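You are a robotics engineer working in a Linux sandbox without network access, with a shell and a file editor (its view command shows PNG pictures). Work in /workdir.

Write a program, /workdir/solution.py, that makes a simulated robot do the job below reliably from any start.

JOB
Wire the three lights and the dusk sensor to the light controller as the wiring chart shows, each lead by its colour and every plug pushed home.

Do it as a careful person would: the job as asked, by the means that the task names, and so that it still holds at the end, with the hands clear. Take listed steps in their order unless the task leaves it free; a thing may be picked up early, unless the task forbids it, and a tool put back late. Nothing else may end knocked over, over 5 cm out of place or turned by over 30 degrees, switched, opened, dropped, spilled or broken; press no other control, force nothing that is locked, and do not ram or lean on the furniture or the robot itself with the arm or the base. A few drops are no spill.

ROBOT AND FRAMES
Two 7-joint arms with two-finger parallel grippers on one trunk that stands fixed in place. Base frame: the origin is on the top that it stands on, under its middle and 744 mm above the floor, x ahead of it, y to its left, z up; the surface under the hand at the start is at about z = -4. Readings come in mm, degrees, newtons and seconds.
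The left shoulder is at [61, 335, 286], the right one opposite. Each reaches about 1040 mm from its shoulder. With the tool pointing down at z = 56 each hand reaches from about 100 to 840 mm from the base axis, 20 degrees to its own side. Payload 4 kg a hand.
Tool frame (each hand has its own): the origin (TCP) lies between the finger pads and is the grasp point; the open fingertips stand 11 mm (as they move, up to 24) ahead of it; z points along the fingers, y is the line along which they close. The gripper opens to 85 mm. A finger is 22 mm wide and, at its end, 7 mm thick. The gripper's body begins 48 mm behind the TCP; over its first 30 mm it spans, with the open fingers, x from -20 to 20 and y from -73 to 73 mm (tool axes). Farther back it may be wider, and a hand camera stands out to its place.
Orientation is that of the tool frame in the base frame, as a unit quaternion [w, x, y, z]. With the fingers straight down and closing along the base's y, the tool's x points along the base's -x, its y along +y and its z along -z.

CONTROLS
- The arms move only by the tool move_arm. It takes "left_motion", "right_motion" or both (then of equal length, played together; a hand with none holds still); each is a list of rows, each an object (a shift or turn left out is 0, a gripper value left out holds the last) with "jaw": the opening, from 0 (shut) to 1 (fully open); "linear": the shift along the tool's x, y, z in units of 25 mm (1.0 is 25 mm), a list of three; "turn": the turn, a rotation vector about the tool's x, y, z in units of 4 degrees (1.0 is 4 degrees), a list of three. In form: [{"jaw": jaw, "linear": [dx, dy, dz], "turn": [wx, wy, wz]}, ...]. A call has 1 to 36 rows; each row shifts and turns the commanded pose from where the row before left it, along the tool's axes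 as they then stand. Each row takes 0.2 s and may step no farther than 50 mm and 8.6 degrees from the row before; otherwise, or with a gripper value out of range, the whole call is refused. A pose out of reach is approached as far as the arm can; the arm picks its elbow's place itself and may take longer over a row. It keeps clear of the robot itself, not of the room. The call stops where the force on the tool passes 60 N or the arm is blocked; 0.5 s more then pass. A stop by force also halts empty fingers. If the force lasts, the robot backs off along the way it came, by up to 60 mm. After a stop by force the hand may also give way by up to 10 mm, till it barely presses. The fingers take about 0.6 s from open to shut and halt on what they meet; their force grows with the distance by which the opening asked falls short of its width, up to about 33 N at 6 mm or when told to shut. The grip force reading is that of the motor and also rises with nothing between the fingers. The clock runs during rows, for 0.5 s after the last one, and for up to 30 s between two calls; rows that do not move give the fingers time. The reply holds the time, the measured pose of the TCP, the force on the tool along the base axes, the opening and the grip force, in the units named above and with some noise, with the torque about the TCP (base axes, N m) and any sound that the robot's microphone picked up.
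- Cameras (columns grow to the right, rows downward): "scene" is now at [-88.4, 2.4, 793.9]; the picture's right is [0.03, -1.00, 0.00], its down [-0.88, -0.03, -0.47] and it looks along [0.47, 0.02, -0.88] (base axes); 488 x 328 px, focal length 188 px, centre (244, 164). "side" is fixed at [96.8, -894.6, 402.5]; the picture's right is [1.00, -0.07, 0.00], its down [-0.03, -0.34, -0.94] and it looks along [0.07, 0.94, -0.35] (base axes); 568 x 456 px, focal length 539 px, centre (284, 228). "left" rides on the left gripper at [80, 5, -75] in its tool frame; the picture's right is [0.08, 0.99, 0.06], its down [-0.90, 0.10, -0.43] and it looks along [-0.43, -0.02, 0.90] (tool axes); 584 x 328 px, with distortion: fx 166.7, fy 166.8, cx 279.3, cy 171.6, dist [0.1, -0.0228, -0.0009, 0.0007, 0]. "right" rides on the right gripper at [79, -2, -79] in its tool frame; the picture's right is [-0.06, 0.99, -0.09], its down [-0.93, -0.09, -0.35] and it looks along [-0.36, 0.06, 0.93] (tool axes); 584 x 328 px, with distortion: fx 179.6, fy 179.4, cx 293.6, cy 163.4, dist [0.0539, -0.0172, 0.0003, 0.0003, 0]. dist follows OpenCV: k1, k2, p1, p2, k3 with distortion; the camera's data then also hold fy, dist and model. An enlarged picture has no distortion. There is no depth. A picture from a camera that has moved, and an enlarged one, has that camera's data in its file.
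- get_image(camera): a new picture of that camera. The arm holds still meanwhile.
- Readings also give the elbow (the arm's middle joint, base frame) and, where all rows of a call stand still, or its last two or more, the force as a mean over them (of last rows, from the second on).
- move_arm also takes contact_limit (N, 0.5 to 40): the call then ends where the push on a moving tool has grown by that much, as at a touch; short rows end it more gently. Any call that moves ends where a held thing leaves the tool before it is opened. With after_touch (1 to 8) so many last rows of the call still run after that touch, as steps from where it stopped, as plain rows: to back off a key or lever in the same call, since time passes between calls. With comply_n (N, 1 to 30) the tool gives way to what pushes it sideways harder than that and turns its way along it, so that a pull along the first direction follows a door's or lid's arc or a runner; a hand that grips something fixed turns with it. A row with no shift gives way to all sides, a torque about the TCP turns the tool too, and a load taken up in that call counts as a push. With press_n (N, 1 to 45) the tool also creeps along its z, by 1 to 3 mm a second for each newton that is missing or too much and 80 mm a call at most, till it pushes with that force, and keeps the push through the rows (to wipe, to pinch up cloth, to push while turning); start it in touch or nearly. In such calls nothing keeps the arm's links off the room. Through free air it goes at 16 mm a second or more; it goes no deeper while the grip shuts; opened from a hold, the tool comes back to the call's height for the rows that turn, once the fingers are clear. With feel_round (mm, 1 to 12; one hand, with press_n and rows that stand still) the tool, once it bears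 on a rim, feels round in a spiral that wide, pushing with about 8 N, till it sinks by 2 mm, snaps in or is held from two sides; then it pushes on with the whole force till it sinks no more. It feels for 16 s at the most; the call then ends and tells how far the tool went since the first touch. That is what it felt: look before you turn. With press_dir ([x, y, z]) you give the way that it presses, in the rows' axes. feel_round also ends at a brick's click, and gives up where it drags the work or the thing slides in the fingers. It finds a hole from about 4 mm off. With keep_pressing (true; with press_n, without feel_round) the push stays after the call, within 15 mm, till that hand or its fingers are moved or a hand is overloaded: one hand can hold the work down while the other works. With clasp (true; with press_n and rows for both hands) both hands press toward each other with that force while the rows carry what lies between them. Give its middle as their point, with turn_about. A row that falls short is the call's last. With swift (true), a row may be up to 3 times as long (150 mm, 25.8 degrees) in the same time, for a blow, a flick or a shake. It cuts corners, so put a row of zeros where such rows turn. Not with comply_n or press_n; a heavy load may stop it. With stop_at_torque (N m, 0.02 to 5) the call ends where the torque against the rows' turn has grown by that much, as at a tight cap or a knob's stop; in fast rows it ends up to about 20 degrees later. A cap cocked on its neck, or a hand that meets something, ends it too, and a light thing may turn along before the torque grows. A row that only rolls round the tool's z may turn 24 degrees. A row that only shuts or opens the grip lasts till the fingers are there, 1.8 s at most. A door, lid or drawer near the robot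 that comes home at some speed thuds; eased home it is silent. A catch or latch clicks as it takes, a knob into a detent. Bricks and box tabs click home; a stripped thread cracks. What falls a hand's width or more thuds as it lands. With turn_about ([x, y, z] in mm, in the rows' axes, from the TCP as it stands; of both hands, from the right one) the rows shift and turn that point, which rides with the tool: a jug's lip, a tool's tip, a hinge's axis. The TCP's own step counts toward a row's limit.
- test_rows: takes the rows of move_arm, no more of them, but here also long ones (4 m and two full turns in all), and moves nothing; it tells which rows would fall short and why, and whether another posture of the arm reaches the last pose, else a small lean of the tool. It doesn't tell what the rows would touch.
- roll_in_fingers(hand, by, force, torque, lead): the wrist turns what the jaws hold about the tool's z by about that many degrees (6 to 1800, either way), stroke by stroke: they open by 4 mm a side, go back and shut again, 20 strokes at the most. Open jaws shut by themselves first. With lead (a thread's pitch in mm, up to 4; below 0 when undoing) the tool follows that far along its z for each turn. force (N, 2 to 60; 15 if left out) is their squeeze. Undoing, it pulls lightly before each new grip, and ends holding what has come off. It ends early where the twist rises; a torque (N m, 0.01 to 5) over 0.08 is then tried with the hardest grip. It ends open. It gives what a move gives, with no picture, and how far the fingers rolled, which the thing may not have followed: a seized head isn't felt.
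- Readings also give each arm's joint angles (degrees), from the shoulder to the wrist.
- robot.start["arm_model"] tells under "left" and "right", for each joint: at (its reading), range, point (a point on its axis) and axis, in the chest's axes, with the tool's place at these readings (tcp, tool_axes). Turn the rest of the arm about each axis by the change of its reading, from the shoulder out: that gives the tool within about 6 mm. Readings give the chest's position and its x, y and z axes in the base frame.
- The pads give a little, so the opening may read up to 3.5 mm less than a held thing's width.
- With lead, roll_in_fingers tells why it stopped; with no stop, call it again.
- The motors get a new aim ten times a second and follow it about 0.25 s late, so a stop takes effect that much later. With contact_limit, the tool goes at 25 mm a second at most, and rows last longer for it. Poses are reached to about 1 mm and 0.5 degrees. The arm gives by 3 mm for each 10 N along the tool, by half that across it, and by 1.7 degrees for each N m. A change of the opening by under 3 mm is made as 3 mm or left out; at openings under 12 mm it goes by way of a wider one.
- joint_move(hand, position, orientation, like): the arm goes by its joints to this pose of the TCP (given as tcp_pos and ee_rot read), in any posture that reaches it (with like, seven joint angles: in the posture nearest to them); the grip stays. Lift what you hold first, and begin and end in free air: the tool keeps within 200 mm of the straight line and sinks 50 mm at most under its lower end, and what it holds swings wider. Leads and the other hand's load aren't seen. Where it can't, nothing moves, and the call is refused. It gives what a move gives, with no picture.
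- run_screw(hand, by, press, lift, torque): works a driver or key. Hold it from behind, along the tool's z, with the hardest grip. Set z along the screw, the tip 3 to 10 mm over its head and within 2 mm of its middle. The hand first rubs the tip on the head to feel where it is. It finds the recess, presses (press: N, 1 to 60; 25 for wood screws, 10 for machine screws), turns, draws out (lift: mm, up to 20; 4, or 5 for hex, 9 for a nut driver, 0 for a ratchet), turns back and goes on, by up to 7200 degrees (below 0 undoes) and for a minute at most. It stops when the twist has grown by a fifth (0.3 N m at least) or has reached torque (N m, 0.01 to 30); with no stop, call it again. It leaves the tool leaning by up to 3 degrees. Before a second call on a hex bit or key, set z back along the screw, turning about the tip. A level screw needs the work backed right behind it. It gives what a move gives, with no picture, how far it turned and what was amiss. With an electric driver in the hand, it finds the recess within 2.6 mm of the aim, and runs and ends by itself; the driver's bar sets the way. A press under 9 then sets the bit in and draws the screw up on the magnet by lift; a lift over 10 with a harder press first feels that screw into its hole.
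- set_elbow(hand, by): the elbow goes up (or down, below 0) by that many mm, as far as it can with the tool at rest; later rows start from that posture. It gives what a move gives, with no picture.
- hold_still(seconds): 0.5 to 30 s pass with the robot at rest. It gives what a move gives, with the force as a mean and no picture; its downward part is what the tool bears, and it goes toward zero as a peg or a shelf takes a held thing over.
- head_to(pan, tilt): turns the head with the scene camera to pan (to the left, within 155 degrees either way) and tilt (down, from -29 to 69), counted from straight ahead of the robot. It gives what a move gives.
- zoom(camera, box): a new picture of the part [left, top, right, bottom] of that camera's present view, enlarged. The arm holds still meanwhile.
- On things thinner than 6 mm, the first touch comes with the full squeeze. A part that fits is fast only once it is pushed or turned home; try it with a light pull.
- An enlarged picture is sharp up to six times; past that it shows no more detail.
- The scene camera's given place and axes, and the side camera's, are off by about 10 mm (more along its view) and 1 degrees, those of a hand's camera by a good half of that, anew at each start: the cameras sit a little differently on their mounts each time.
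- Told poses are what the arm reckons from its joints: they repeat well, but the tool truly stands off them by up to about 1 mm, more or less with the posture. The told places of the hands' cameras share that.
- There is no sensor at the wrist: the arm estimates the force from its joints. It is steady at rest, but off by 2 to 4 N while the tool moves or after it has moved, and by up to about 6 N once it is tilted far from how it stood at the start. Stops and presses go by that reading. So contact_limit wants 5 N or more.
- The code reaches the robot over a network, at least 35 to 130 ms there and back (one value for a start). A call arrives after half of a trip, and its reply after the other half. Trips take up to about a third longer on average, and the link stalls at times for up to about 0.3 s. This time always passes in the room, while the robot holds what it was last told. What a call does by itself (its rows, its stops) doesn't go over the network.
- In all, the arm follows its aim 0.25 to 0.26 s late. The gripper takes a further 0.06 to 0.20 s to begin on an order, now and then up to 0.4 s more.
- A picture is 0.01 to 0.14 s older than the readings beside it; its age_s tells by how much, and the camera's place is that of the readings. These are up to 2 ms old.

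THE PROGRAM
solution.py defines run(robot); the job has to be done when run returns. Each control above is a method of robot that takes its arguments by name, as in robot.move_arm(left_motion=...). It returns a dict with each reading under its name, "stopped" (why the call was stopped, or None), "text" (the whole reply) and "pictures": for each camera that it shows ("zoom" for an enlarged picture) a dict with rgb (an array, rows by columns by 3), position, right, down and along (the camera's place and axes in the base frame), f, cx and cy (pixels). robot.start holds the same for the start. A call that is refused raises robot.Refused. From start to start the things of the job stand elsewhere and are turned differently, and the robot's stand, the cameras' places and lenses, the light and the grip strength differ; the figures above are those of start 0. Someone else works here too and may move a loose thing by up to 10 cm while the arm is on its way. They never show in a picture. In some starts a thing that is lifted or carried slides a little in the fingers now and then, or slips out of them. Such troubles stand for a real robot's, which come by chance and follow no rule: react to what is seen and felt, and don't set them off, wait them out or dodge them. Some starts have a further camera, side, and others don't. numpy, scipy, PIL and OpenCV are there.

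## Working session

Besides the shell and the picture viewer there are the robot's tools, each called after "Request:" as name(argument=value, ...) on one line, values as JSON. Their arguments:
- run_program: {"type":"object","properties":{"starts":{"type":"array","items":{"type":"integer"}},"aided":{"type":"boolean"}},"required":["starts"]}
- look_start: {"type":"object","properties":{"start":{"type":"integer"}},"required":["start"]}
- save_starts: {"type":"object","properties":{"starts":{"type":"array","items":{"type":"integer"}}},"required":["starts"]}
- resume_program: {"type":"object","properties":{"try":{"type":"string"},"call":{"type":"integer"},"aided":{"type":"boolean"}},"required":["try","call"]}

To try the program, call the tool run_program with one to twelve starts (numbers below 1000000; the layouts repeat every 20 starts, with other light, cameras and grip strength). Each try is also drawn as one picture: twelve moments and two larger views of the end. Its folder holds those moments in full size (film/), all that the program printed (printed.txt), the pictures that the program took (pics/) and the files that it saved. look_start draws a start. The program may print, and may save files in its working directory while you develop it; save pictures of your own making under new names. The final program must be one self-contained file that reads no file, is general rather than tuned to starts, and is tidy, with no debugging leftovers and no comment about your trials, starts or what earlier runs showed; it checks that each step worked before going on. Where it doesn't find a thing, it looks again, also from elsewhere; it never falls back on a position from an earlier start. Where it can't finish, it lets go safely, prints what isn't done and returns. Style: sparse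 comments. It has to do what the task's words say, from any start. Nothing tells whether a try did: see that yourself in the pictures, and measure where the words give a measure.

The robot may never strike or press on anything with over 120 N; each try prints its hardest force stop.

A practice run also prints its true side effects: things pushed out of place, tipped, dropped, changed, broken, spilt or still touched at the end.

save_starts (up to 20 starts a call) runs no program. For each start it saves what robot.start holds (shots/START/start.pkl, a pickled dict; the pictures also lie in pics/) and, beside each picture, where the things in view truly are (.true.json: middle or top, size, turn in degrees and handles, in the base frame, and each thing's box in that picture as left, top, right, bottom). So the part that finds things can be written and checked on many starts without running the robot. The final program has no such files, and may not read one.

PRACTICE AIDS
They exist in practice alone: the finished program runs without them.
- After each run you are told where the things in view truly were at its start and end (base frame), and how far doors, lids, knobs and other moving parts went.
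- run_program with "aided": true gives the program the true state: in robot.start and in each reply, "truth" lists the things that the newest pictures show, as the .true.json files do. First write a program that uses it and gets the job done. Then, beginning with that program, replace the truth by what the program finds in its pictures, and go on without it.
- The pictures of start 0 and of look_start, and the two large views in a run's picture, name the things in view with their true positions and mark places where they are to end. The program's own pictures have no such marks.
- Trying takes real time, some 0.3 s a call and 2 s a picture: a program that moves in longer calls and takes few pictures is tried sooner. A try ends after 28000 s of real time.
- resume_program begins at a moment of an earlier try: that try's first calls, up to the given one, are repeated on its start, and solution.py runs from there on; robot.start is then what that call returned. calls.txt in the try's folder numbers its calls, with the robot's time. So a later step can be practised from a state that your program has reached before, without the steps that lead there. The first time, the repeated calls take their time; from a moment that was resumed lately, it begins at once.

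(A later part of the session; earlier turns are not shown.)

Request:
run_program(starts=[261,267,269,275,277,266,268,270,272,273,274,276])

```text
start 261: the program ran to its end; ended at 1356 s after 838 calls; force stops 0; side effects: none; picture: runs/028_start261/film.png
truly, at the start (base frame, mm): red lead middle [280.0, 317.0, -1.0]; red plug middle [178.0, 560.0, 4.0], turned -11.0 degrees; red plug middle [272.0, 58.0, 4.0], turned -111.0 degrees; blue lead middle [121.0, 239.0, -1.0]; blue plug middle [126.0, 497.0, 4.0], turned -78.0 degrees; yellow lead middle [190.0, 138.0, -1.0]; yellow plug middle [172.0, 402.0, 4.0], turned -77.0 degrees; yellow plug middle [96.0, -79.0, 4.0], turned 179.0 degrees; white lead middle [249.0, 193.0, -1.0]; white plug middle [280.0, 395.0, 4.0], turned -6.0 degrees; white plug middle [203.0, -57.0, 4.0], turned -86.0 degrees; wiring chart middle [566.0, 160.0, 134.0], turned -93.0 degrees; lamp carton middle [654.0, 652.0, 78.0], turned 171.0 degrees
truly, at the end (base frame, mm): red lead middle [200.0, 362.0, 13.0]; red plug middle [322.0, 375.0, 37.0], turned -96.0 degrees; red plug middle [310.0, 256.0, 37.0], turned 94.0 degrees; blue lead middle [193.0, 359.0, 13.0]; blue plug middle [335.0, 494.0, 37.0], turned -95.0 degrees; blue plug middle [304.0, 203.0, 38.0], turned 71.0 degrees; yellow lead middle [163.0, 17.0, 10.0]; yellow plug middle [299.0, 149.0, 37.0], turned -7.0 degrees; yellow plug middle [269.0, -143.0, 37.0], turned 85.0 degrees; white lead middle [175.0, -8.0, 13.0]; white plug middle [293.0, 95.0, 37.0], turned 60.0 degrees; white plug middle [281.0, -24.0, 37.0], turned -152.0 degrees
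SEATED 8 calls 835

start 267: the program ran to its end; ended at 1052 s after 652 calls; force stops 0; side effects: none; picture: runs/028_start267/film.png
truly, at the start (base frame, mm): red lead middle [308.0, 287.0, -1.0]; red plug middle [519.0, 455.0, 5.0], turned -140.0 degrees; red plug middle [80.0, 157.0, 5.0], turned -138.0 degrees; blue lead middle [241.0, 357.0, -1.0]; blue plug middle [327.0, 592.0, 5.0], turned -117.0 degrees; blue plug middle [25.0, 229.0, 5.0], turned -119.0 degrees; yellow lead middle [334.0, 381.0, -1.0]; yellow plug middle [467.0, 617.0, 5.0], turned -108.0 degrees; yellow plug middle [144.0, 189.0, 5.0], turned -133.0 degrees; white lead middle [302.0, 218.0, -1.0]; white plug middle [487.0, 407.0, 5.0], turned -135.0 degrees; white plug middle [109.0, 43.0, 5.0], turned -131.0 degrees; wiring chart middle [466.0, -28.0, 135.0], turned -136.0 degrees
truly, at the end (base frame, mm): red lead middle [311.0, 345.0, 10.0]; red plug middle [471.0, 347.0, 38.0], turned 24.0 degrees; red plug middle [391.0, 258.0, 38.0], turned -133.0 degrees; blue lead middle [408.0, 422.0, 21.0]; blue plug middle [550.0, 437.0, 38.0], turned 41.0 degrees; blue plug middle [355.0, 218.0, 39.0], turned 44.0 degrees; yellow lead middle [157.0, 164.0, 11.0]; yellow plug middle [319.0, 178.0, 39.0], turned 65.0 degrees; yellow plug middle [124.0, -40.0, 38.0], turned 49.0 degrees; white lead middle [196.0, 216.0, 13.0]; white plug middle [283.0, 137.0, 38.0], turned -131.0 degrees; white plug middle [204.0, 49.0, 38.0], turned 161.0 degrees
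SEATED 8 calls 652

start 269: the program ran to its end; ended at 1463 s after 965 calls; force stops 0; side effects: none; picture: runs/028_start269/film.png
truly, at the start (base frame, mm): red lead middle [226.0, 241.0, 1.0]; red plug middle [169.0, 508.0, 6.0], turned -72.0 degrees; red plug middle [282.0, -26.0, 6.0], turned -83.0 degrees; blue lead middle [64.0, -5.0, 1.0]; blue plug middle [25.0, 251.0, 6.0], turned -80.0 degrees; blue plug middle [107.0, -234.0, 6.0], turned -72.0 degrees; yellow lead middle [191.0, 236.0, 2.0]; yellow plug middle [266.0, 480.0, 7.0], turned -147.0 degrees; yellow plug middle [180.0, -35.0, 6.0], turned -44.0 degrees; white lead middle [214.0, 132.0, 2.0]; white plug middle [263.0, 391.0, 8.0], turned 93.0 degrees; white plug middle [228.0, -139.0, 6.0], turned -12.0 degrees; wiring chart middle [546.0, 141.0, 135.0], turned -80.0 degrees; lamp carton middle [587.0, 618.0, 43.0], turned -92.0 degrees
truly, at the end (base frame, mm): red lead middle [145.0, 203.0, 12.0]; red plug middle [278.0, 295.0, 39.0], turned 92.0 degrees; red plug middle [285.0, 175.0, 39.0], turned 100.0 degrees; blue lead middle [182.0, 226.0, 17.0]; blue plug middle [272.0, 415.0, 39.0], turned 93.0 degrees; blue plug middle [288.0, 122.0, 39.0], turned -97.0 degrees; yellow lead middle [179.0, -69.0, 15.0]; yellow plug middle [291.0, 69.0, 39.0], turned 95.0 degrees; yellow plug middle [307.0, -224.0, 39.0], turned -96.0 degrees; white lead middle [158.0, -56.0, 12.0]; white plug middle [294.0, 17.0, 38.0], turned 78.0 degrees; white plug middle [300.0, -104.0, 38.0], turned 132.0 degrees
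SEATED 8 calls 965

start 275: the program ran to its end; ended at 1116 s after 769 calls; force stops 0; side effects: none; picture: runs/028_start275/film.png
truly, at the start (base frame, mm): red lead middle [404.0, 318.0, 2.0]; red plug middle [566.0, 523.0, 6.0], turned -87.0 degrees; red plug middle [238.0, 117.0, 6.0], turned -114.0 degrees; blue lead middle [135.0, 172.0, 1.0]; blue plug middle [320.0, 354.0, 6.0], turned -155.0 degrees; blue plug middle [-108.0, 84.0, 6.0], turned -107.0 degrees; yellow lead middle [282.0, 246.0, 2.0]; yellow plug middle [446.0, 455.0, 6.0], turned -70.0 degrees; yellow plug middle [68.0, 85.0, 6.0], turned 175.0 degrees; white lead middle [338.0, 252.0, 1.0]; white plug middle [533.0, 442.0, 6.0], turned -139.0 degrees; white plug middle [141.0, 63.0, 6.0], turned -132.0 degrees; wiring chart middle [463.0, -40.0, 132.0], turned -141.0 degrees
truly, at the end (base frame, mm): red lead middle [396.0, 381.0, 11.0]; red plug middle [484.0, 303.0, 37.0], turned -1.0 degrees; red plug middle [394.0, 215.0, 37.0], turned 79.0 degrees; blue lead middle [415.0, 380.0, 13.0]; blue plug middle [569.0, 387.0, 37.0], turned 43.0 degrees; blue plug middle [359.0, 181.0, 37.0], turned 40.0 degrees; yellow lead middle [138.0, 137.0, 12.0]; yellow plug middle [323.0, 145.0, 37.0], turned 50.0 degrees; yellow plug middle [112.0, -61.0, 37.0], turned 44.0 degrees; white lead middle [141.0, 132.0, 12.0]; white plug middle [287.0, 110.0, 36.0], turned 44.0 degrees; white plug middle [198.0, 23.0, 36.0], turned 135.0 degrees
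SEATED 8 calls 766

start 277: the simulator could not run this start; take another

start 266: the program ran to its end; ended at 1304 s after 817 calls; force stops 0; side effects: none; picture: runs/028_start266/film.png
truly, at the start (base frame, mm): red lead middle [148.0, -111.0, 0.0]; red plug middle [169.0, 146.0, 4.0], turned -86.0 degrees; red plug middle [189.0, -374.0, 5.0], turned -86.0 degrees; blue lead middle [231.0, -220.0, 2.0]; blue plug middle [239.0, 28.0, 4.0], turned -153.0 degrees; blue plug middle [125.0, -454.0, 4.0], turned -23.0 degrees; yellow lead middle [197.0, 91.0, -1.0]; yellow plug middle [166.0, 341.0, 4.0], turned -72.0 degrees; yellow plug middle [229.0, -148.0, 4.0], turned -88.0 degrees; white lead middle [280.0, -63.0, 0.0]; white plug middle [274.0, 207.0, 4.0], turned -11.0 degrees; white plug middle [207.0, -304.0, 7.0], turned 100.0 degrees; wiring chart middle [579.0, 80.0, 127.0], turned -89.0 degrees; tie carton middle [552.0, -576.0, 21.0], turned -39.0 degrees; lamp carton middle [585.0, 470.0, 73.0], turned -4.0 degrees
truly, at the end (base frame, mm): red lead middle [177.0, 83.0, 10.0]; red plug middle [314.0, 165.0, 33.0], turned 49.0 degrees; red plug middle [311.0, 37.0, 33.0], turned 176.0 degrees; blue lead middle [204.0, 103.0, 20.0]; blue plug middle [317.0, 285.0, 33.0], turned 90.0 degrees; blue plug middle [309.0, -11.0, 34.0], turned 91.0 degrees; yellow lead middle [266.0, -224.0, 53.0]; yellow plug middle [309.0, -59.0, 34.0], turned -91.0 degrees; yellow plug middle [301.0, -355.0, 34.0], turned 87.0 degrees; white lead middle [170.0, -188.0, 20.0]; white plug middle [308.0, -107.0, 34.0], turned -179.0 degrees; white plug middle [304.0, -235.0, 33.0], turned -137.0 degrees
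SEATED 8 calls 815

start 268: the program ran to its end; ended at 1024 s after 712 calls; force stops 0; side effects: none; picture: runs/028_start268/film.png
truly, at the start (base frame, mm): red lead middle [257.0, 60.0, -5.0]; red plug middle [275.0, 323.0, 0.0], turned -102.0 degrees; red plug middle [234.0, -210.0, 0.0], turned -51.0 degrees; blue lead middle [177.0, -99.0, -4.0]; blue plug middle [161.0, 171.0, 0.0], turned -120.0 degrees; blue plug middle [190.0, -370.0, 0.0], turned -65.0 degrees; yellow lead middle [186.0, 88.0, -5.0]; yellow plug middle [218.0, 356.0, 0.0], turned -89.0 degrees; yellow plug middle [148.0, -181.0, 0.0], turned -127.0 degrees; white lead middle [235.0, -91.0, -4.0]; white plug middle [210.0, 178.0, 3.0], turned 0.0 degrees; white plug middle [249.0, -357.0, 0.0], turned -155.0 degrees; wiring chart middle [543.0, -105.0, 130.0], turned -93.0 degrees; tie carton middle [609.0, -559.0, 16.0], turned -91.0 degrees
truly, at the end (base frame, mm): red lead middle [182.0, 122.0, 5.0]; red plug middle [312.0, 153.0, 31.0], turned 88.0 degrees; red plug middle [312.0, 29.0, 31.0], turned 162.0 degrees; blue lead middle [188.0, 120.0, 9.0]; blue plug middle [312.0, 273.0, 31.0], turned 89.0 degrees; blue plug middle [312.0, -21.0, 31.0], turned 165.0 degrees; yellow lead middle [210.0, -196.0, 12.0]; yellow plug middle [312.0, -72.0, 31.0], turned 92.0 degrees; yellow plug middle [313.0, -367.0, 31.0], turned 95.0 degrees; white lead middle [188.0, -172.0, 8.0]; white plug middle [312.0, -123.0, 32.0], turned 167.0 degrees; white plug middle [312.0, -247.0, 30.0], turned 105.0 degrees
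SEATED 8 calls 712

start 270: the program ran to its end; ended at 729 s after 522 calls; force stops 0; side effects: none; picture: runs/028_start270/film.png
truly, at the start (base frame, mm): red lead middle [146.0, -21.0, -2.0]; red plug middle [168.0, 232.0, 2.0], turned -60.0 degrees; red plug middle [189.0, -288.0, 2.0], turned -87.0 degrees; blue lead middle [107.0, -35.0, -3.0]; blue plug middle [23.0, 210.0, 2.0], turned -87.0 degrees; blue plug middle [136.0, -302.0, 2.0], turned -55.0 degrees; yellow lead middle [192.0, 135.0, -3.0]; yellow plug middle [220.0, 404.0, 2.0], turned -77.0 degrees; yellow plug middle [119.0, -127.0, 2.0], turned -144.0 degrees; white lead middle [247.0, 107.0, -2.0]; white plug middle [168.0, 346.0, 2.0], turned -47.0 degrees; white plug middle [218.0, -155.0, 2.0], turned -117.0 degrees; lamp carton middle [627.0, 506.0, 36.0], turned -127.0 degrees; wiring chart middle [545.0, 58.0, 137.0], turned -90.0 degrees
truly, at the end (base frame, mm): red lead middle [175.0, 171.0, 7.0]; red plug middle [318.0, 230.0, 33.0], turned 30.0 degrees; red plug middle [310.0, 107.0, 33.0], turned -95.0 degrees; blue lead middle [192.0, 207.0, 12.0]; blue plug middle [325.0, 349.0, 33.0], turned 86.0 degrees; blue plug middle [307.0, 56.0, 33.0], turned -73.0 degrees; yellow lead middle [174.0, -148.0, 9.0]; yellow plug middle [304.0, 4.0, 34.0], turned 96.0 degrees; yellow plug middle [286.0, -289.0, 33.0], turned 90.0 degrees; white lead middle [170.0, -109.0, 12.0]; white plug middle [301.0, -47.0, 33.0], turned -5.0 degrees; white plug middle [293.0, -170.0, 33.0], turned 174.0 degrees
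SEATED 8 calls 522

start 272: the program ran to its end; ended at 1331 s after 800 calls; force stops 0; side effects: none; picture: runs/028_start272/film.png
truly, at the start (base frame, mm): red lead middle [245.0, 36.0, -3.0]; red plug middle [181.0, 299.0, 1.0], turned -31.0 degrees; red plug middle [297.0, -229.0, 1.0], turned -81.0 degrees; blue lead middle [231.0, -137.0, -4.0]; blue plug middle [219.0, 134.0, 1.0], turned -94.0 degrees; blue plug middle [249.0, -408.0, 1.0], turned -79.0 degrees; yellow lead middle [242.0, 107.0, -2.0]; yellow plug middle [279.0, 371.0, 1.0], turned -116.0 degrees; yellow plug middle [173.0, -153.0, 1.0], turned -161.0 degrees; white lead middle [246.0, -51.0, -3.0]; white plug middle [282.0, 220.0, 1.0], turned 47.0 degrees; white plug middle [204.0, -320.0, 1.0], turned 145.0 degrees; wiring chart middle [564.0, 38.0, 121.0], turned -80.0 degrees; tie carton middle [654.0, -528.0, 19.0], turned -118.0 degrees
truly, at the end (base frame, mm): red lead middle [186.0, 166.0, 8.0]; red plug middle [312.0, 196.0, 31.0], turned 88.0 degrees; red plug middle [321.0, 70.0, 31.0], turned -147.0 degrees; blue lead middle [204.0, 179.0, 11.0]; blue plug middle [304.0, 315.0, 31.0], turned 92.0 degrees; blue plug middle [324.0, 20.0, 32.0], turned -13.0 degrees; yellow lead middle [220.0, -158.0, 6.0]; yellow plug middle [328.0, -29.0, 31.0], turned 54.0 degrees; yellow plug middle [347.0, -323.0, 31.0], turned 105.0 degrees; white lead middle [209.0, -118.0, 16.0]; white plug middle [331.0, -78.0, 31.0], turned -151.0 degrees; white plug middle [339.0, -203.0, 31.0], turned -134.0 degrees
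SEATED 8 calls 800

start 273: the program ran to its end; ended at 1632 s after 1234 calls; force stops 0; side effects: none; picture: runs/028_start273/film.png
truly, at the start (base frame, mm): red lead middle [192.0, 278.0, -4.0]; red plug middle [245.0, 536.0, 2.0], turned -110.0 degrees; red plug middle [174.0, 9.0, 2.0], turned -85.0 degrees; blue lead middle [119.0, 55.0, -4.0]; blue plug middle [125.0, 293.0, 2.0], turned -176.0 degrees; blue plug middle [148.0, -203.0, 2.0], turned -101.0 degrees; yellow lead middle [150.0, 213.0, -4.0]; yellow plug middle [146.0, 488.0, 2.0], turned 127.0 degrees; yellow plug middle [159.0, -62.0, 2.0], turned 155.0 degrees; white lead middle [236.0, 179.0, -4.0]; white plug middle [300.0, 418.0, 2.0], turned -148.0 degrees; white plug middle [268.0, -82.0, 2.0], turned -68.0 degrees; wiring chart middle [583.0, 104.0, 131.0], turned -95.0 degrees; lamp carton middle [634.0, 625.0, 36.0], turned -58.0 degrees
truly, at the end (base frame, mm): red lead middle [197.0, 302.0, 7.0]; red plug middle [319.0, 369.0, 35.0], turned 85.0 degrees; red plug middle [310.0, 251.0, 35.0], turned -95.0 degrees; blue lead middle [195.0, 360.0, 12.0]; blue plug middle [329.0, 488.0, 35.0], turned -93.0 degrees; blue plug middle [306.0, 197.0, 36.0], turned -94.0 degrees; yellow lead middle [183.0, -38.0, 12.0]; yellow plug middle [301.0, 141.0, 36.0], turned 87.0 degrees; yellow plug middle [278.0, -150.0, 35.0], turned 89.0 degrees; white lead middle [173.0, 9.0, 13.0]; white plug middle [297.0, 87.0, 35.0], turned 70.0 degrees; white plug middle [288.0, -30.0, 35.0], turned 93.0 degrees
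SEATED 8 calls 1234

start 274: the program ran to its end; ended at 1272 s after 859 calls; force stops 0; side effects: none; picture: runs/028_start274/film.png
truly, at the start (base frame, mm): red lead middle [315.0, 265.0, -3.0]; red plug middle [510.0, 460.0, 3.0], turned -130.0 degrees; red plug middle [120.0, 71.0, 3.0], turned -126.0 degrees; blue lead middle [207.0, 321.0, -3.0]; blue plug middle [368.0, 510.0, 3.0], turned -128.0 degrees; blue plug middle [-44.0, 232.0, 3.0], turned -171.0 degrees; yellow lead middle [181.0, 202.0, -3.0]; yellow plug middle [370.0, 399.0, 3.0], turned -159.0 degrees; yellow plug middle [-35.0, 90.0, 3.0], turned -176.0 degrees; white lead middle [299.0, 162.0, -3.0]; white plug middle [478.0, 369.0, 3.0], turned -130.0 degrees; white plug middle [109.0, -30.0, 3.0], turned 83.0 degrees; wiring chart middle [608.0, 53.0, 135.0], turned -135.0 degrees
truly, at the end (base frame, mm): red lead middle [391.0, 278.0, 30.0]; red plug middle [478.0, 309.0, 37.0], turned -15.0 degrees; red plug middle [397.0, 225.0, 37.0], turned -132.0 degrees; blue lead middle [413.0, 387.0, 9.0]; blue plug middle [562.0, 395.0, 37.0], turned -127.0 degrees; blue plug middle [359.0, 185.0, 37.0], turned 44.0 degrees; yellow lead middle [176.0, 137.0, 16.0]; yellow plug middle [320.0, 146.0, 37.0], turned 48.0 degrees; yellow plug middle [117.0, -65.0, 37.0], turned 46.0 degrees; white lead middle [258.0, 176.0, 21.0]; white plug middle [282.0, 105.0, 37.0], turned 45.0 degrees; white plug middle [201.0, 21.0, 37.0], turned 52.0 degrees
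SEATED 8 calls 859

start 276: the program ran to its end; ended at 1475 s after 829 calls; force stops 0; side effects: none; picture: runs/028_start276/film.png
truly, at the start (base frame, mm): red lead middle [190.0, -293.0, 0.0]; red plug middle [159.0, -20.0, 5.0], turned -91.0 degrees; red plug middle [181.0, -564.0, 5.0], turned 100.0 degrees; blue lead middle [136.0, -282.0, 0.0]; blue plug middle [82.0, -32.0, 5.0], turned -66.0 degrees; blue plug middle [41.0, -524.0, 5.0], turned -78.0 degrees; yellow lead middle [178.0, -207.0, 2.0]; yellow plug middle [138.0, 64.0, 5.0], turned -35.0 degrees; yellow plug middle [162.0, -471.0, 5.0], turned -136.0 degrees; white lead middle [265.0, -228.0, 0.0]; white plug middle [231.0, 36.0, 5.0], turned -95.0 degrees; white plug middle [273.0, -498.0, 5.0], turned -91.0 degrees; wiring chart middle [544.0, -242.0, 139.0], turned -86.0 degrees
truly, at the end (base frame, mm): red lead middle [162.0, -88.0, 13.0]; red plug middle [288.0, -3.0, 39.0], turned 58.0 degrees; red plug middle [292.0, -120.0, 39.0], turned -88.0 degrees; blue lead middle [162.0, -23.0, 19.0]; blue plug middle [284.0, 117.0, 39.0], turned 91.0 degrees; blue plug middle [293.0, -175.0, 39.0], turned 92.0 degrees; yellow lead middle [205.0, -328.0, 17.0]; yellow plug middle [295.0, -230.0, 39.0], turned 24.0 degrees; yellow plug middle [305.0, -522.0, 39.0], turned -92.0 degrees; white lead middle [196.0, -279.0, 16.0]; white plug middle [297.0, -286.0, 39.0], turned 88.0 degrees; white plug middle [301.0, -403.0, 39.0], turned 92.0 degrees
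SEATED 8 calls 829
```

```bash
cd /workdir && ls runs | tail -30 && wc -l src/*.py && for d in runs/028_*; do echo $d $(grep -c 'heard: snap' $d/log.txt) $(wc -l < $d/calls.txt); done
```

```text
021_start235
022_start231
023_start231
024_start240
024_start241
024_start242
024_start243
024_start244
024_start245
024_start247
024_start249
024_start251
024_start255
024_start257
024_start259
025_start257
026_start241
027_start241
028_start261
028_start266
028_start267
028_start268
028_start269
028_start270
028_start272
028_start273
028_start274
028_start275
028_start276
028_start277
    94 src/a_base.py
   101 src/b_view.py
    99 src/c_chart.py
   157 src/d_sockets.py
   252 src/e_leads.py
   142 src/f_space.py
   374 src/g_arm.py
   146 src/h_site.py
   311 src/i_plans.py
   460 src/j_job.py
  2136 total
runs/028_start261 8 835
runs/028_start266 8 815
runs/028_start267 8 652
runs/028_start268 8 712
runs/028_start269 8 965
runs/028_start270 8 522
runs/028_start272 8 800
runs/028_start273 8 1234
runs/028_start274 8 859
runs/028_start275 8 766
runs/028_start276 8 829
runs/028_start277 4bash: runs/028_start277/calls.txt: No such file or directory
```

```bash
cd /workdir && cat src/j_job.py
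```

```text
# ---------------------------------------------------------------- the job

class Job:
    """Looks at the table, makes the most promising move and looks again, until all is wired."""

    def __init__(self, site):
        self.site, self.rig, self.planner = site, site.rig, Planner(site)
        self.efforts, self.drawn, self.tidied = Counter(), None, False

    def park(self):
        for arm in self.rig.arms.values():
            attempt(arm.park)

    def peer(self, point):
        """Brings a hand's camera to see a point that is hidden from the head, and gives its name."""
        post = min(self.rig.posts, key=lambda post: length(post - point))
        away = unit((point - post) * [1, 1, 0])
        point = point + away * max(75 - length((point - post)[:2]), 0)
        for arm in sorted(self.rig.arms.values(), key=lambda arm: length(arm.foot - point)):
            if attempt(arm.view_from, point[None], point + 260 * Z + 110 * away, Z):
                return arm.hand
        raise Trouble('no hand can look there')

    def photograph(self, table, camera, points, times):
        rig = self.rig
        eye, blinds = rig.eye(camera), rig.arms[camera].blinds() if camera in HANDS else rig.space(*HANDS)
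        views = [rig.true(view) for view in rig.tiles(camera, eye.project(points[~blinds.hides(eye.position, points)]), times)]
        if not views:
            raise Trouble('the table is not in view')
        dbg_views(self, views, blinds)
        table.add(views, blinds, self.site.width)
        for home in self.site.seated.values():
            sight = unit(home.middle - eye.position)
            table.plugs = [plug for plug in table.plugs if plug.colour != home.colour or length(np.cross(sight, plug.middle - home.middle)) > 16]

    def search(self, table, spot):
        points = table.points(20)
        self.photograph(table, self.peer(spot + 15 * Z), points[length(points - spot) < 190], 2.2)

    def overview(self):
        self.park()
        table = TableMap(self.site.bench, 40, 430, 630)
        self.photograph(table, 'scene', table.points(20), 4)
        return table

    def covers(self, colour, run, table):
        """Where a run passes under the cords and plugs that are plugged in."""
        wired = [plug for plug in self.site.seated.values() if plug.colour != colour]
        covers = [table.underpasses(colour, run, {plug.colour for plug in wired})]
        for plug in wired:
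            inward, left, _ = Frame(plug.middle, plug.pin).local(run).T
            covers.append(np.flatnonzero((inward[1:] > -60) & (left[1:] * left[:-1] < 0)))
        return np.concatenate(covers)

    def ends_of(self, colour, table):
        site = self.site
        names = sorted(site.chart[colour], key=lambda name: (name not in site.seated, site.bench.local(site.sockets[name].origin)[1]))
        plugs = [site.seated[name] for name in names if name in site.seated]
        # The trace of a wired lead must not cut across between its plugs.
        barrier = [(plugs[0].middle + plugs[1].middle) / 2 + step * plugs[0].pin for step in (-25, 25)] if len(plugs) == 2 else []
        plugs = (plugs + [plug for plug in table.plugs if plug.colour == colour])[:2]
        run = table.trace(colour, np.vstack([self.rig.posts, *barrier]), *[plug.tail for plug in plugs])
        bodies = [plug.at(np.linspace(0, -1.5, 8)[:, None] * X) for plug in plugs]
        run = np.vstack([*bodies[:1], run, *[body[::-1] for body in bodies[1:]]])
        if len(run) < 9:
            raise Trouble(f'the {colour} cord cannot be followed')
        if names[0] not in site.seated and (run[0] - run[-1]) @ site.bench.left > 0:
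            names.reverse()
        return [End(colour, *names[::way], plug, run[::way], self.covers(colour, run[::way], table), site.wrap_length(run[::way]))
                for way, plug in zip((1, -1), plugs + [None, None])]

    def loose_ends(self, table):
        """The ends still to be plugged in; the hands look for those that the head does not see."""
        searched, empty = [], set(self.site.sockets) - set(self.site.seated)
        while True:
            ends, spots = [], []
            for colour in COLOURS:
                try:
                    if empty & set(self.site.chart[colour]):
                        ends += [end for end in self.ends_of(colour, table) if end.socket in empty]
                except Trouble as trouble:
                    print(trouble)
                    spots += [self.site.bench.at(-150, left) for left in (400, -400, 0)]
            spots = [end.run[0] + 30 * unit(end.run[0] - end.run[6]) for end in ends if not end.plug] + spots
            spots = [spot for spot in spots if all(length(spot - other) > 70 for other in searched)]
            if not spots or len(searched) == 4:
                self.park()
                table.plugs = [end.plug for end in ends if end.plug]
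                dbg_state(self, table, ends)
                return ends
            searched.append(spots[0])
            attempt(self.search, table, spots[0])

    def touch_down(self, arm, depth):
        """Lowers the fingers till they touch, and gives the TCP's place there."""
        if not arm.slide(arm.aim[0] - depth * Z, step=1, contact_limit=6):
            raise Trouble('the table was not felt')
        return arm.pose[0]

    def feel_table(self):
        table = self.overview()
        self.site.width = np.median([plug.width - 0.3 for plug in table.plugs] + [self.site.width])
        move = self.planner.touching(table)
        arm, bench = move.arm, self.site.bench
        arm.travel(move.postures[0], move.poses[0])
        try:
            arm.open_to(16)
            arm.ease(move.poses[1])
            height = self.touch_down(arm, 26)[2] - finger_reach(arm.gap)
        finally:
            arm.slide(*move.poses[0])
        dbg('table', height, 'width', self.site.width, [t['centre'][2] - t['size'][0] / 2 for t in _TRUTH.get('now', []) if 'plug' in t['name']])
        self.rig.table = bench.origin[2] = height
        self.site.furnish()

    def close_look(self, move, opening):
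        """Hovers over the thing to be taken and maps the table round it."""
        arm = move.arm
        arm.travel(move.postures[0], move.poses[0])
        arm.open_to(opening)
        view = self.rig.true(self.rig.look(arm.hand, around(move.spot, 50)))
        table = TableMap(Frame(np.append(move.spot[:2], self.rig.table), X), 60, 60, 60)
        table.add([view], arm.blinds(), self.site.width)
        return view, table

    def lower_onto(self, arm, pose):
        if self.planner.clearance(*pose) < 0:
            raise Trouble('there is no room for the fingers')
        arm.slide(pose[0] + 45 * Z, pose[1])
        if arm.slide(pose[0] + 20 * Z, contact_limit=8) or length(arm.pose[0] - arm.aim[0]) > 3:
            raise Trouble(f'the {arm.hand} hand does not get down there')

    def sight_plug(self, move):
        """The plug as seen from near by, and whether another cord lies where the fingers go."""
        colour = move.plug.colour
        view, table = self.close_look(move, self.site.width + 12)
        near = [plug for plug in table.plugs if plug.colour == colour and length(plug.middle - move.spot) < 25 and plug.pin @ move.plug.pin > 0.8]
        guess = replace(near[0] if near else move.plug, width=self.site.width)
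        flat = guess.turn[2, 2] > 0.999 and table.elbow_room(colour, guess.at(np.linspace(-2, 1.5, 8)[:, None] * X)).min() > 9
        plug = measure_plug(view, guess, (1.5, 1.5, 0.5, 1, 1, 3, 0.5) if flat else (2, 2, 2, 6, 3, 3, 0.15))
        dbg_plug('hover', view, plug, move.plug)
        if plug.score < 0.55 or filling(view, plug) < 0.6:
            raise Trouble(f'the {colour} plug is not where it was')
        self.site.width = plug.width if flat else self.site.width
        top = plug.at([(x, y, 0.5) for x in np.arange(-0.9, 1, 0.1) for y in (-0.35, 0, 0.35)] + [(x, 0, 0.2) for x in np.arange(1, 1.5, 0.1)])
        flanks = plug.at(grid(-0.35 * Z, X, Y, np.linspace(-1, 0.8, 10), np.linspace(-1.1, 1.1, 12))).reshape(2, -1, 3)
        beside = sum(table.distance([other], flanks).min(1) < 2 for other in COLOURS if other != colour).max()
        dbg('  beside', beside, table.elbow_room(colour, view.on_plane(view.project(top), table.frame.origin)).min())
        if beside > 1 or beside and table.elbow_room(colour, view.on_plane(view.project(top), table.frame.origin)).min() < 0.5:
            raise Trouble(f'a cord lies over the {colour} plug')
        return plug, beside

    def take_plug(self, move):
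        """Grips the plug, above any cord beside it, and gives the tool's pose in the plug's frame."""
        arm, lean = move.arm, abs(move.grip[1][2, 1])
        plug, crowded = self.sight_plug(move)
        pitch = max(np.degrees(np.arcsin(-plug.pin[2])) - 10, 0)
        p, R = compose((plug.middle, spin(Z, heading(plug.pin)) @ spin(Y, pitch)), move.grip)
        opening = self.site.width + 7.5 + 14 * lean
        arm.open_to(opening)
        self.lower_onto(arm, (p, R))
        for lift in (max(self.rig.table + 4.5 + plug.width / 2 - plug.middle[2], 1),) if crowded else (0, 3.5):
            arm.open_to(opening)
            if arm.slide(p + lift * Z, step=2, contact_limit=6):
                arm.slide(arm.pose[0] + 1.5 * Z)
                if crowded:
                    raise Trouble(f'something lies against the {plug.colour} plug')
            if length(arm.pose[0] - p - lift * Z) > 4:
                break
            arm.open_to(0)
            dbg('  grip', lift, arm.gap, arm.force, arm.pose[0] - p)
            if -2 < arm.gap - self.site.width < 2.3 + 8 * lean:
                return compose(inverse(plug.pose), arm.pose)
        raise Trouble(f'the {plug.colour} plug was not gripped well')

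    def take_cord(self, move, colour):
        arm, spot, R = move.arm, move.spot, move.poses[1][1]
        view, table = self.close_look(move, 16)
        dbg_image('cord', view.rgb)
        cord = table.points(1)[table.cords[colour]]
        if not len(cord) or length(cord - spot).min() > 15:
            raise Trouble(f'the {colour} cord is not where it was')
        cord = cord[length(cord - cord[length(cord - spot).argmin()]) < 14]
        if table.elbow_room(colour, cord).min() < 4.5:
            raise Trouble(f'another cord lies against the {colour} one')
        along = np.linalg.svd(cord - cord.mean(0))[2][0]
        swing = spin(Z, wrap(2 * (heading(along) - heading(R[:, 0]))) / 2)
        self.lower_onto(arm, (cord.mean(0) + swing @ (move.poses[1][0] - spot), swing @ R))
        arm.slide(arm.aim[0] - 14 * Z, step=3, contact_limit=6)
        arm.slide(self.touch_down(arm, 16) + 0.8 * Z)
        arm.open_to(0)
        dbg('  cord grip', arm.gap, arm.force, arm.pose[0][2] - self.rig.table - 24)
        if not 0.6 < arm.gap < 6.5:
            raise Trouble(f'the {colour} cord was not gripped well')

    def sight_grip(self, arm, end, grip):
        """The tool's pose in the frame of the held plug, and the socket's hole, as the hand's camera sees them."""
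        socket, (p, R) = self.site.sockets[end.socket], inverse(grip)
        pin, left = unit(R[:, 0] * [1, 0, 1]), Y * np.sign(R[1, 1])
        guess = Plug(end.colour, *compose(arm.pose, (p * [1, 0, 1], np.column_stack([pin, left, np.cross(pin, left)]))), self.site.width)
        view = self.rig.true(self.rig.look(arm.hand, np.vstack([around(guess.middle, 32), around(socket.origin, 9)])))
        for spread in (1, 3):
            plug = measure_plug(view, guess, (0.6 * spread, 0.7, 0.6 * spread, 3, 1.2 * spread, 1, 0.15))
            dbg_plug('held', view, plug, guess)
            if plug.score > 0.68:
                return compose(inverse(plug.pose), arm.pose), hole_near(view, socket)
        if self.rig.room.hides(view.position, guess.at([(-1.6, 0, 0), (0, -0.7, 0), (0, 0.7, 0), (1.2, 0, 0)])).any():
            return compose(inverse(guess.pose), arm.pose), socket.origin
        raise Trouble(f'the {end.colour} plug sits badly in the fingers')

    def push_home(self, arm, seat, inward, feel):
        """Pushes, giving way sideways, till the plug has snapped in and bears on the front; tells whether it does."""
        rig, calm = self.rig, arm.force
        snaps, limit, steps = rig.heard.count('snap'), 46, [(-9, 99)] * 3
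        arm.slide(seat[0] - 10 * inward, step=4, contact_limit=8)
        if feel:
            arm.rows([{}] * 3, press_n=15, press_dir=(inward @ seat[1]).tolist(), feel_round=4)
        for _ in range(24):
            force = arm.force - calm
            push, short, snapped = -force @ inward, (seat[0] - arm.pose[0]) @ inward, rig.heard.count('snap') > snaps
            dbg('  push', push, 'short', short, 'F', force + push * inward, 'turn', angle_between(seat[1], arm.pose[1]))
            limit = min(limit, push + 5) if snapped else limit
            entered, stalled = short < 0.6 * self.site.width, push < steps[-3][0] + 1.5 and short > steps[-3][1] - 0.7
            if push > (limit if entered else 14 + 8 * feel) or stalled or short < -5:
                break
            steps.append((push, short))
            aside = force + push * inward
            give = unit(aside) * np.clip(0.6 * (length(aside) - 1.5), 0, 3)
            if arm.slide(arm.aim[0] + 3.5 * inward + give, seat[1] @ arm.pose[1].T @ arm.aim[1], step=2.5):
                break
        dbg('  pushed', push, 'short', short, 'snap', rig.heard.count('snap') - snaps, 'off', (arm.pose[0] - seat[0]) @ np.array([np.cross(Z, inward), Z]).T, 'strength', arm.strength(arm.q, inward))
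        if entered:
            self.site.pushes.append(push - 4 if snapped else min(push + 8, 38))
        arm.slide(*arm.pose, step=8)
        return rig.heard.count('snap') > snaps and short < 4.5

    def insert(self, end, move, grip):
        arm, inward = move.arm, self.site.sockets[end.socket].inward
        gate, turn = compose(move.poses[-1], inverse(move.grip))
        for feel in (False, True, True):
            arm.ease(compose((gate - 7 * turn[:, 2], turn), grip))
            with suppress(Refusal):
                for posture in arm.bracing(arm.q, arm.aim, inward, self.site.push + 4)[1:]:
                    dbg('  brace', arm.strength(arm.q, inward), arm.strength(posture, inward))
                    arm.hop(posture, arm.aim)
            grip, hole = self.sight_grip(arm, end, grip)
            home = Plug(end.colour, hole - self.site.width * inward, turn, self.site.width)
            seat = compose(home.pose, grip)
            if self.planner.clearance(*seat) < -1 or angle_between(grip[1], move.grip[1]) > 20:
                raise Trouble(f'the {end.colour} plug has slid too far in the fingers')
            arm.ease((seat[0] - 17 * inward, seat[1]))
            if self.push_home(arm, seat, inward, feel):
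                self.site.seated[end.socket] = home
                return
            for _ in range(8):
                if (seat[0] - arm.pose[0]) @ inward < 14:
                    arm.slide(arm.aim[0] - 7 * inward, step=4)
        raise Trouble(f'the {end.colour} plug does not go into {end.socket}')

    def set_down(self, move):
        """Takes a held plug back along its way to where there is room, and lowers it."""
        arm = move.arm
        reached = min(range(1, len(move.poses)), key=lambda k: length(move.poses[k][0] - arm.pose[0]) + angle_between(move.poses[k][1], arm.pose[1]))
        for k in range(reached - 1, 1, -1):
            p, R = move.poses[k]
            arm.slide(p, R)
            low = np.append(p[:2], move.poses[1][0][2] + 6)
            if self.planner.clearance(np.linspace(low, p, 5), R) > 22 or k == 2:
                arm.slide(low, contact_limit=6)
                return

    def let_go(self, arm):
        """Opens the fingers and draws them off by the way that has most room."""
        arm.open_to(self.site.width + 11)
        p, R = arm.pose
        rise = self.rig.table + 100 - p[2]
        if rise > 5:
            upright = unit(Z - R[:, 1] * R[2, 1])
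            ways = [np.linspace(p, p + max(rise, 30) * spin(R[:, 1], lean) @ upright, 6)[1:] for lean in (0, -15, 15, -30, 30)]
            way = max(ways, key=lambda way: min(self.planner.clearance(way, R), 8) + min(self.planner.clearance(way[-1], R), 25) / 5)
            arm.slide(way[-1], R, contact_limit=15)
        for twist in (25, -25, 50, -50):
            if not any(arm.get_clear() for _ in range(4) if arm.pose[0][2] < self.rig.table + 270):
                dbg_fingers(arm, 'free') if twist != 25 else 0
                return
            dbg_fingers(arm, 'caught')
            self.shake_off(arm, twist)

    def shake_off(self, arm, twist):
        """Gives slack to a loop that has caught on the fingers, so that it drops off."""
        p, R = arm.pose
        dbg('shake', p, arm.force)
        toward = unit(unit(arm.force) - 0.2 * Z)
        for far in (160, 120, 80, 40):
            low = p + far * toward
            low[2] = max(low[2], self.rig.table + 45)
            if min(self.planner.clearance(np.linspace(p, low, 8), R), self.planner.clearance(low, R @ spin(Z, twist))) > 12:
                arm.slide(low, contact_limit=12)
                arm.open_to(48)
                arm.slide(arm.aim[0], R @ spin(Z, twist), contact_limit=9)
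                arm.open_to(self.site.width)
                arm.slide(arm.aim[0], R, contact_limit=9)
                return

    def plug_in(self, end, move):
        self.planner.shunned.append(move.spot)
        grip = self.take_plug(move)
        if not self.efforts[end.socket]:
            self.planner.shunned.pop()
        try:
            move.arm.follow(move.poses[2:], move.postures[2:-1])
            self.insert(end, move, grip)
        except Trouble:
            if move.arm.gap > 2:
                attempt(self.set_down, move)
            raise
        self.planner.shunned.clear()
        print(f'{end.colour} is in {end.socket}')

    def draw_out(self, end, move):
        self.planner.shunned.append(move.spot)
        if move.plug:
            self.take_plug(move)
        else:
            self.take_cord(move, end.colour)
        self.drawn = end.socket
        move.arm.follow(move.poses[2:-1], move.postures[2:-2])
        self.planner.shunned.pop()
        move.arm.slide(move.poses[-2][0] - 6 * Z, move.poses[-2][1], step=4, contact_limit=7)

    def precedence(self, end, ends, table):
        """A lead that is begun comes first, then one that needs room, lies on top and buries no plug; of its ends, the one that pulls."""
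        site = self.site
        names, others = site.chart[end.colour], [other for other in ends if other.colour != end.colour]
        buried = 0
        for other in others:
            plug, far, home = np.array([site.sockets[name].local(np.array([*other.run[[0, -1]], site.sockets[other.socket].origin]))
                                        for name in names]).transpose(1, 2, 0)
            buried += ((plug[0] > -130) & (np.abs(plug[1]) < 65) | (plug[1] * far[1] < 0) & (plug[1] * home[1] < 0)).any()
        covered = len(table.underpasses(end.colour, end.run, {other.colour for other in others}))
        lead = (6 * (end.partner in site.seated or self.drawn in names) + 3 * (end.wrapped > 0) - buried - min(covered, 2)
                - 0.7 * sum(self.efforts[name] for name in names))
        pull = length(site.sockets[end.socket].origin - end.run[-1]) - length(end.run[0] - end.run[-1])
        dbg('  rank', end.colour, end.socket, buried, covered, lead, pull)
        return lead, end.colour, (-pull if end.wrapped else pull) + 150 * (end.socket == self.drawn)

    def next_move(self, end, table):
        """What to do about an end: the step and its move, which is None if there is none."""
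        planner, efforts = self.planner, self.efforts[end.socket]
        whim = 30 * min(efforts, 4)
        planner.avoid(plug for plug in table.plugs if plug is not end.plug)
        direct = end.plug and not end.wrapped and not planner.setbacks(end.plug.middle) and planner.plugging(end, whim)
        dbg('  snag', end.socket, end.snag(0, self.site.sockets[end.socket].at(-35)), bool(direct))
        if direct and end.snag(0, self.site.sockets[end.socket].at(-35)) < 40 + 15 * efforts ** 2:
            return self.plug_in, direct
        planner.avoid(plug for plug in table.plugs if plug.colour != end.colour)
        draw = planner.drawing(end, table, whim)
        return (self.draw_out, draw) if draw else (self.plug_in, direct)

    def moves(self, table):
        """Yields ends with their steps and moves, best first; the last resort is to take a wired lead off a loose plug."""
        ends = self.loose_ends(table)
        for end in sorted(ends, key=lambda end: self.precedence(end, ends, table), reverse=True):
            yield end, *self.next_move(end, table)
        self.planner.shunned.clear()
        for end, colour in itertools.product(ends, COLOURS):
            if set(self.site.chart[colour]) <= set(self.site.seated) and table.distance([colour], end.run[:8]).min() < 14:
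                cover = self.ends_of(colour, table)[0]
                yield cover, self.draw_out, self.planner.clearing(cover, table, end.run[:8], 60)

    def advance(self):
        """Makes one move."""
        for end, step, move in self.moves(self.overview()):
            dbg('try', end.colour, end.socket, 'plug' if step == self.plug_in else 'draw', dbg_move(move))
            if move:
                attempt(step, end, move)
                self.efforts[end.socket] += end.socket not in self.site.seated
                self.let_go(move.arm)
                self.site.furnish()
                return
        raise Trouble('no move was found')

    def looks_home(self, home, camera):
        view = self.rig.true(self.rig.look(camera, around(home.middle, 45)))
        plug = measure_plug(view, home, (1.5, 0.7, 0.2, 2, 0.5, 0.5, 0.2))
        dbg_plug('seat', view, plug, home)
        return plug.score > 0.4 and filling(view, plug) > 0.5 and (home.middle - plug.middle) @ home.pin < 3.5

    def check_seat(self, name):
        """Looks whether a plug is still home in its socket, from near by if the head leaves a doubt."""
        rig, home = self.rig, self.site.seated[name]
        hidden = rig.space(*HANDS).hides(rig.eye('scene').position, np.array([home.middle, home.tail]) + 13 * Z).any()
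        if (hidden or not self.looks_home(home, 'scene')) and not self.looks_home(home, self.peer(home.middle + 13 * Z)):
            del self.site.seated[name]
            self.site.furnish()
            raise Trouble(f'the plug in {name} is not home')

    def strays(self, table):
        """The wired leads that lie against the robot's stand."""
        stand, searched, strays = self.rig.stand, [], []
        for colour in COLOURS:
            run = self.ends_of(colour, table)[0].run
            for spot in sorted(run[(stand.distance(run) < 25) | (stand.distance(run) < 70) & ~table.read(table.seen, run)], key=stand.distance):
                if all(length(spot - other) > 110 for other in searched):
                    searched.append(spot)
                    attempt(self.search, table, spot)
            end = self.ends_of(colour, table)[0]
            dbg('  stray', colour, stand.distance(run).min(), stand.distance(end.run).min())
            if stand.distance(end.run).min() < 8:
                strays.append(end)
        self.park()
        dbg_map(table, [], [self.ends_of(colour, table)[0].run for colour in COLOURS])
        return strays

    def tidy(self):
        """Lays the wired leads clear of the robot."""
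        for tries in range(8):
            table = self.overview()
            strays = self.strays(table)
            if not strays:
                return
            points, table.plugs = table.points(8), []
            rims = points[np.abs(self.rig.stand.distance(points) - 5) < 4]
            self.planner.avoid([])
            end = strays[tries % len(strays)]
            if move := self.planner.clearing(end, table, rims, 15 * tries):
                attempt(self.draw_out, end, move)
                self.let_go(move.arm)
        raise Trouble('a lead may still lie against the robot')

    def wire(self):
        seated = self.site.seated
        if not any(attempt(self.feel_table) for _ in range(3)):
            raise Trouble("the table's height is not known")
        idle = 0
        for _ in range(40):
            self.rig.heard = ''
            idle = 0 if attempt(self.advance) else idle + 1
            if len(seated) == 8:
                self.tidied = attempt(self.tidy)
            if len(seated) == 8 or 'pop' in self.rig.heard:
                for name in list(seated):
                    self.park()
                    attempt(self.check_seat, name)
            if len(seated) == 8 or idle == 3:
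                return


def run(robot):
    site = Site(Rig(robot))
    job = Job(site)
    if attempt(site.survey) or attempt(site.survey):
        attempt(job.wire)
    job.park()
    missing = [name for name in LETTERS + DEVICES if name not in site.seated]
    if missing:
        print('not done: no plug in', ', '.join(missing))
    else:
        print('done: all eight plugs are home' if job.tidied else 'not done: the leads are not all laid clear of the robot')
    dbg_end(site)
```

```bash
cd /workdir && cat dev/log.sh; for d in runs/028_*; do echo "== $d"; grep -vE '^\s|^\[|^try|^dbg|^table|^SEATED' $d/log.txt | cut -c1-110 | grep -E '^(the|a |no |another|something|there)' | sort | uniq -c; grep -o 'heard: [a-z]*' $d/log.txt | sort | uniq -c | tr '\n' ' '; ls $d | grep -E 'caught|free' | tr '\n' ' '; echo; done
```

```text
#!/bin/bash
# compact view of a try's log
grep -v -e ' words ' -e 'None \[.stops so far[^]]*\]' -e ' sight ' -e ' strips ' -e '^chart' -e "{'A'" -e '   push ' -e '> move_arm stopped.*force on the tool changed' -e '> joint_move' -e '   hover .*score \(0.[89]\|1\)' -e '   held .*score \(0.[89]\|1\)' -e '   grip ' -e ' try .* draw [lr]' -e 'heard: snap' -e ' ends ' -e ' bench ' -e '   rank ' -e '   hole 0.[6-9]' -e ' resync ' -e ' is in ' -e 'beside [01]' -e ' refused ' -e '   seat .*score \(0.[6-9]\|1\)' -e 'cord grip [123]' -e ' table ' -e 'pushed .* snap 1' -e 'hop off.*\[[- ]*[0-2]\.[0-9 ] *-*[0-2]\.[0-9 ] *-*[0-2]\.[0-9 ]*\]$' -e '^done' /workdir/runs/$1/log.txt | sed -e 's/ [0-9]*s\]/]/' -e 's/\. / /g' -e 's/\.\]/]/g' -e 's/  */ /g' -e 's/\[ /[/g' -e 's/; the commanded pose.*//' -e 's/stopped[a-z 0-9]*([a-z]* hand)://' -e 's/the force on the tool changed by as much as was asked/touch/' -e 's/ r-*0 c/ c/' -e 's/ swing / s/' -e 's/ worth / w/'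 -e 's/ n[0-9]* h[45][0-9] [0-9]*$//' | cut -c1-${2:-150} | uniq
== runs/028_start261
      8 heard: snap d0411_064_caught.jpg d0411_065_caught.pkl d0412_066_caught.jpg d0421_067_free.jpg d0421_068_free.pkl d0422_069_free.jpg 
== runs/028_start266
      1 a cord lies over the blue plug
      1 the blue plug has slid too far in the fingers
      1 the blue plug was not gripped well
      8 heard: snap d0537_082_caught.jpg d0537_083_caught.pkl d0538_084_caught.jpg d0547_085_free.jpg d0547_086_free.pkl d0548_087_free.jpg d0701_106_caught.jpg d0701_107_caught.pkl d0702_108_caught.jpg d0711_109_free.jpg d0711_110_free.pkl d0712_111_free.jpg 
== runs/028_start267
      1 a cord lies over the red plug
      1 the left hand finds no place to look from
      1 the left hand was stopped: stopped in row 2 (left hand): the force on the tool changed by as much as was asked
      8 heard: snap d0577_085_caught.jpg d0577_086_caught.pkl d0578_087_caught.jpg d0587_088_free.jpg d0587_089_free.pkl d0588_090_free.jpg 
== runs/028_start268
      2 the yellow cord was not gripped well
      8 heard: snap 
== runs/028_start269
      1 the blue plug does not go into POST
      8 heard: snap       1 heard: thud 
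== runs/028_start270
      8 heard: snap 
== runs/028_start272
      1 a cord lies over the red plug
      1 a cord lies over the white plug
      1 something lies against the yellow plug
      1 the white plug sits badly in the fingers
      8 heard: snap 
== runs/028_start273
      1 a cord lies over the red plug
      4 a cord lies over the yellow plug
      1 the blue plug was not gripped well
      8 heard: snap 
== runs/028_start274
      1 a cord lies over the red plug
      1 the right hand was stopped: stopped in row 3 (right hand): the force on the tool changed by as much as was ask
      1 the yellow cord was not gripped well
      8 heard: snap d0315_044_caught.jpg d0315_045_caught.pkl d0316_046_caught.jpg d0325_047_free.jpg d0325_048_free.pkl d0326_049_free.jpg 
== runs/028_start275
      1 a cord lies over the red plug
      1 the blue cord was not gripped well
      8 heard: snap 
== runs/028_start276
      1 the blue cord was not gripped well
      1 the chart cannot be read
      1 the right hand finds no place to look from
      8 heard: snap 
== runs/028_start277
      2 another cord lies against the yellow one
      1 the left hand finds no place to look from
      1 the left hand was stopped: stopped in row 2 (left hand): the force on the tool changed by as much as was asked
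      1 the right hand is held back
      1 the white plug has slid too far in the fingers
      1 the white plug sits badly in the fingers
      1 the white plug was not gripped well
      1 there is no room for the fingers
      4 heard: snap 
```

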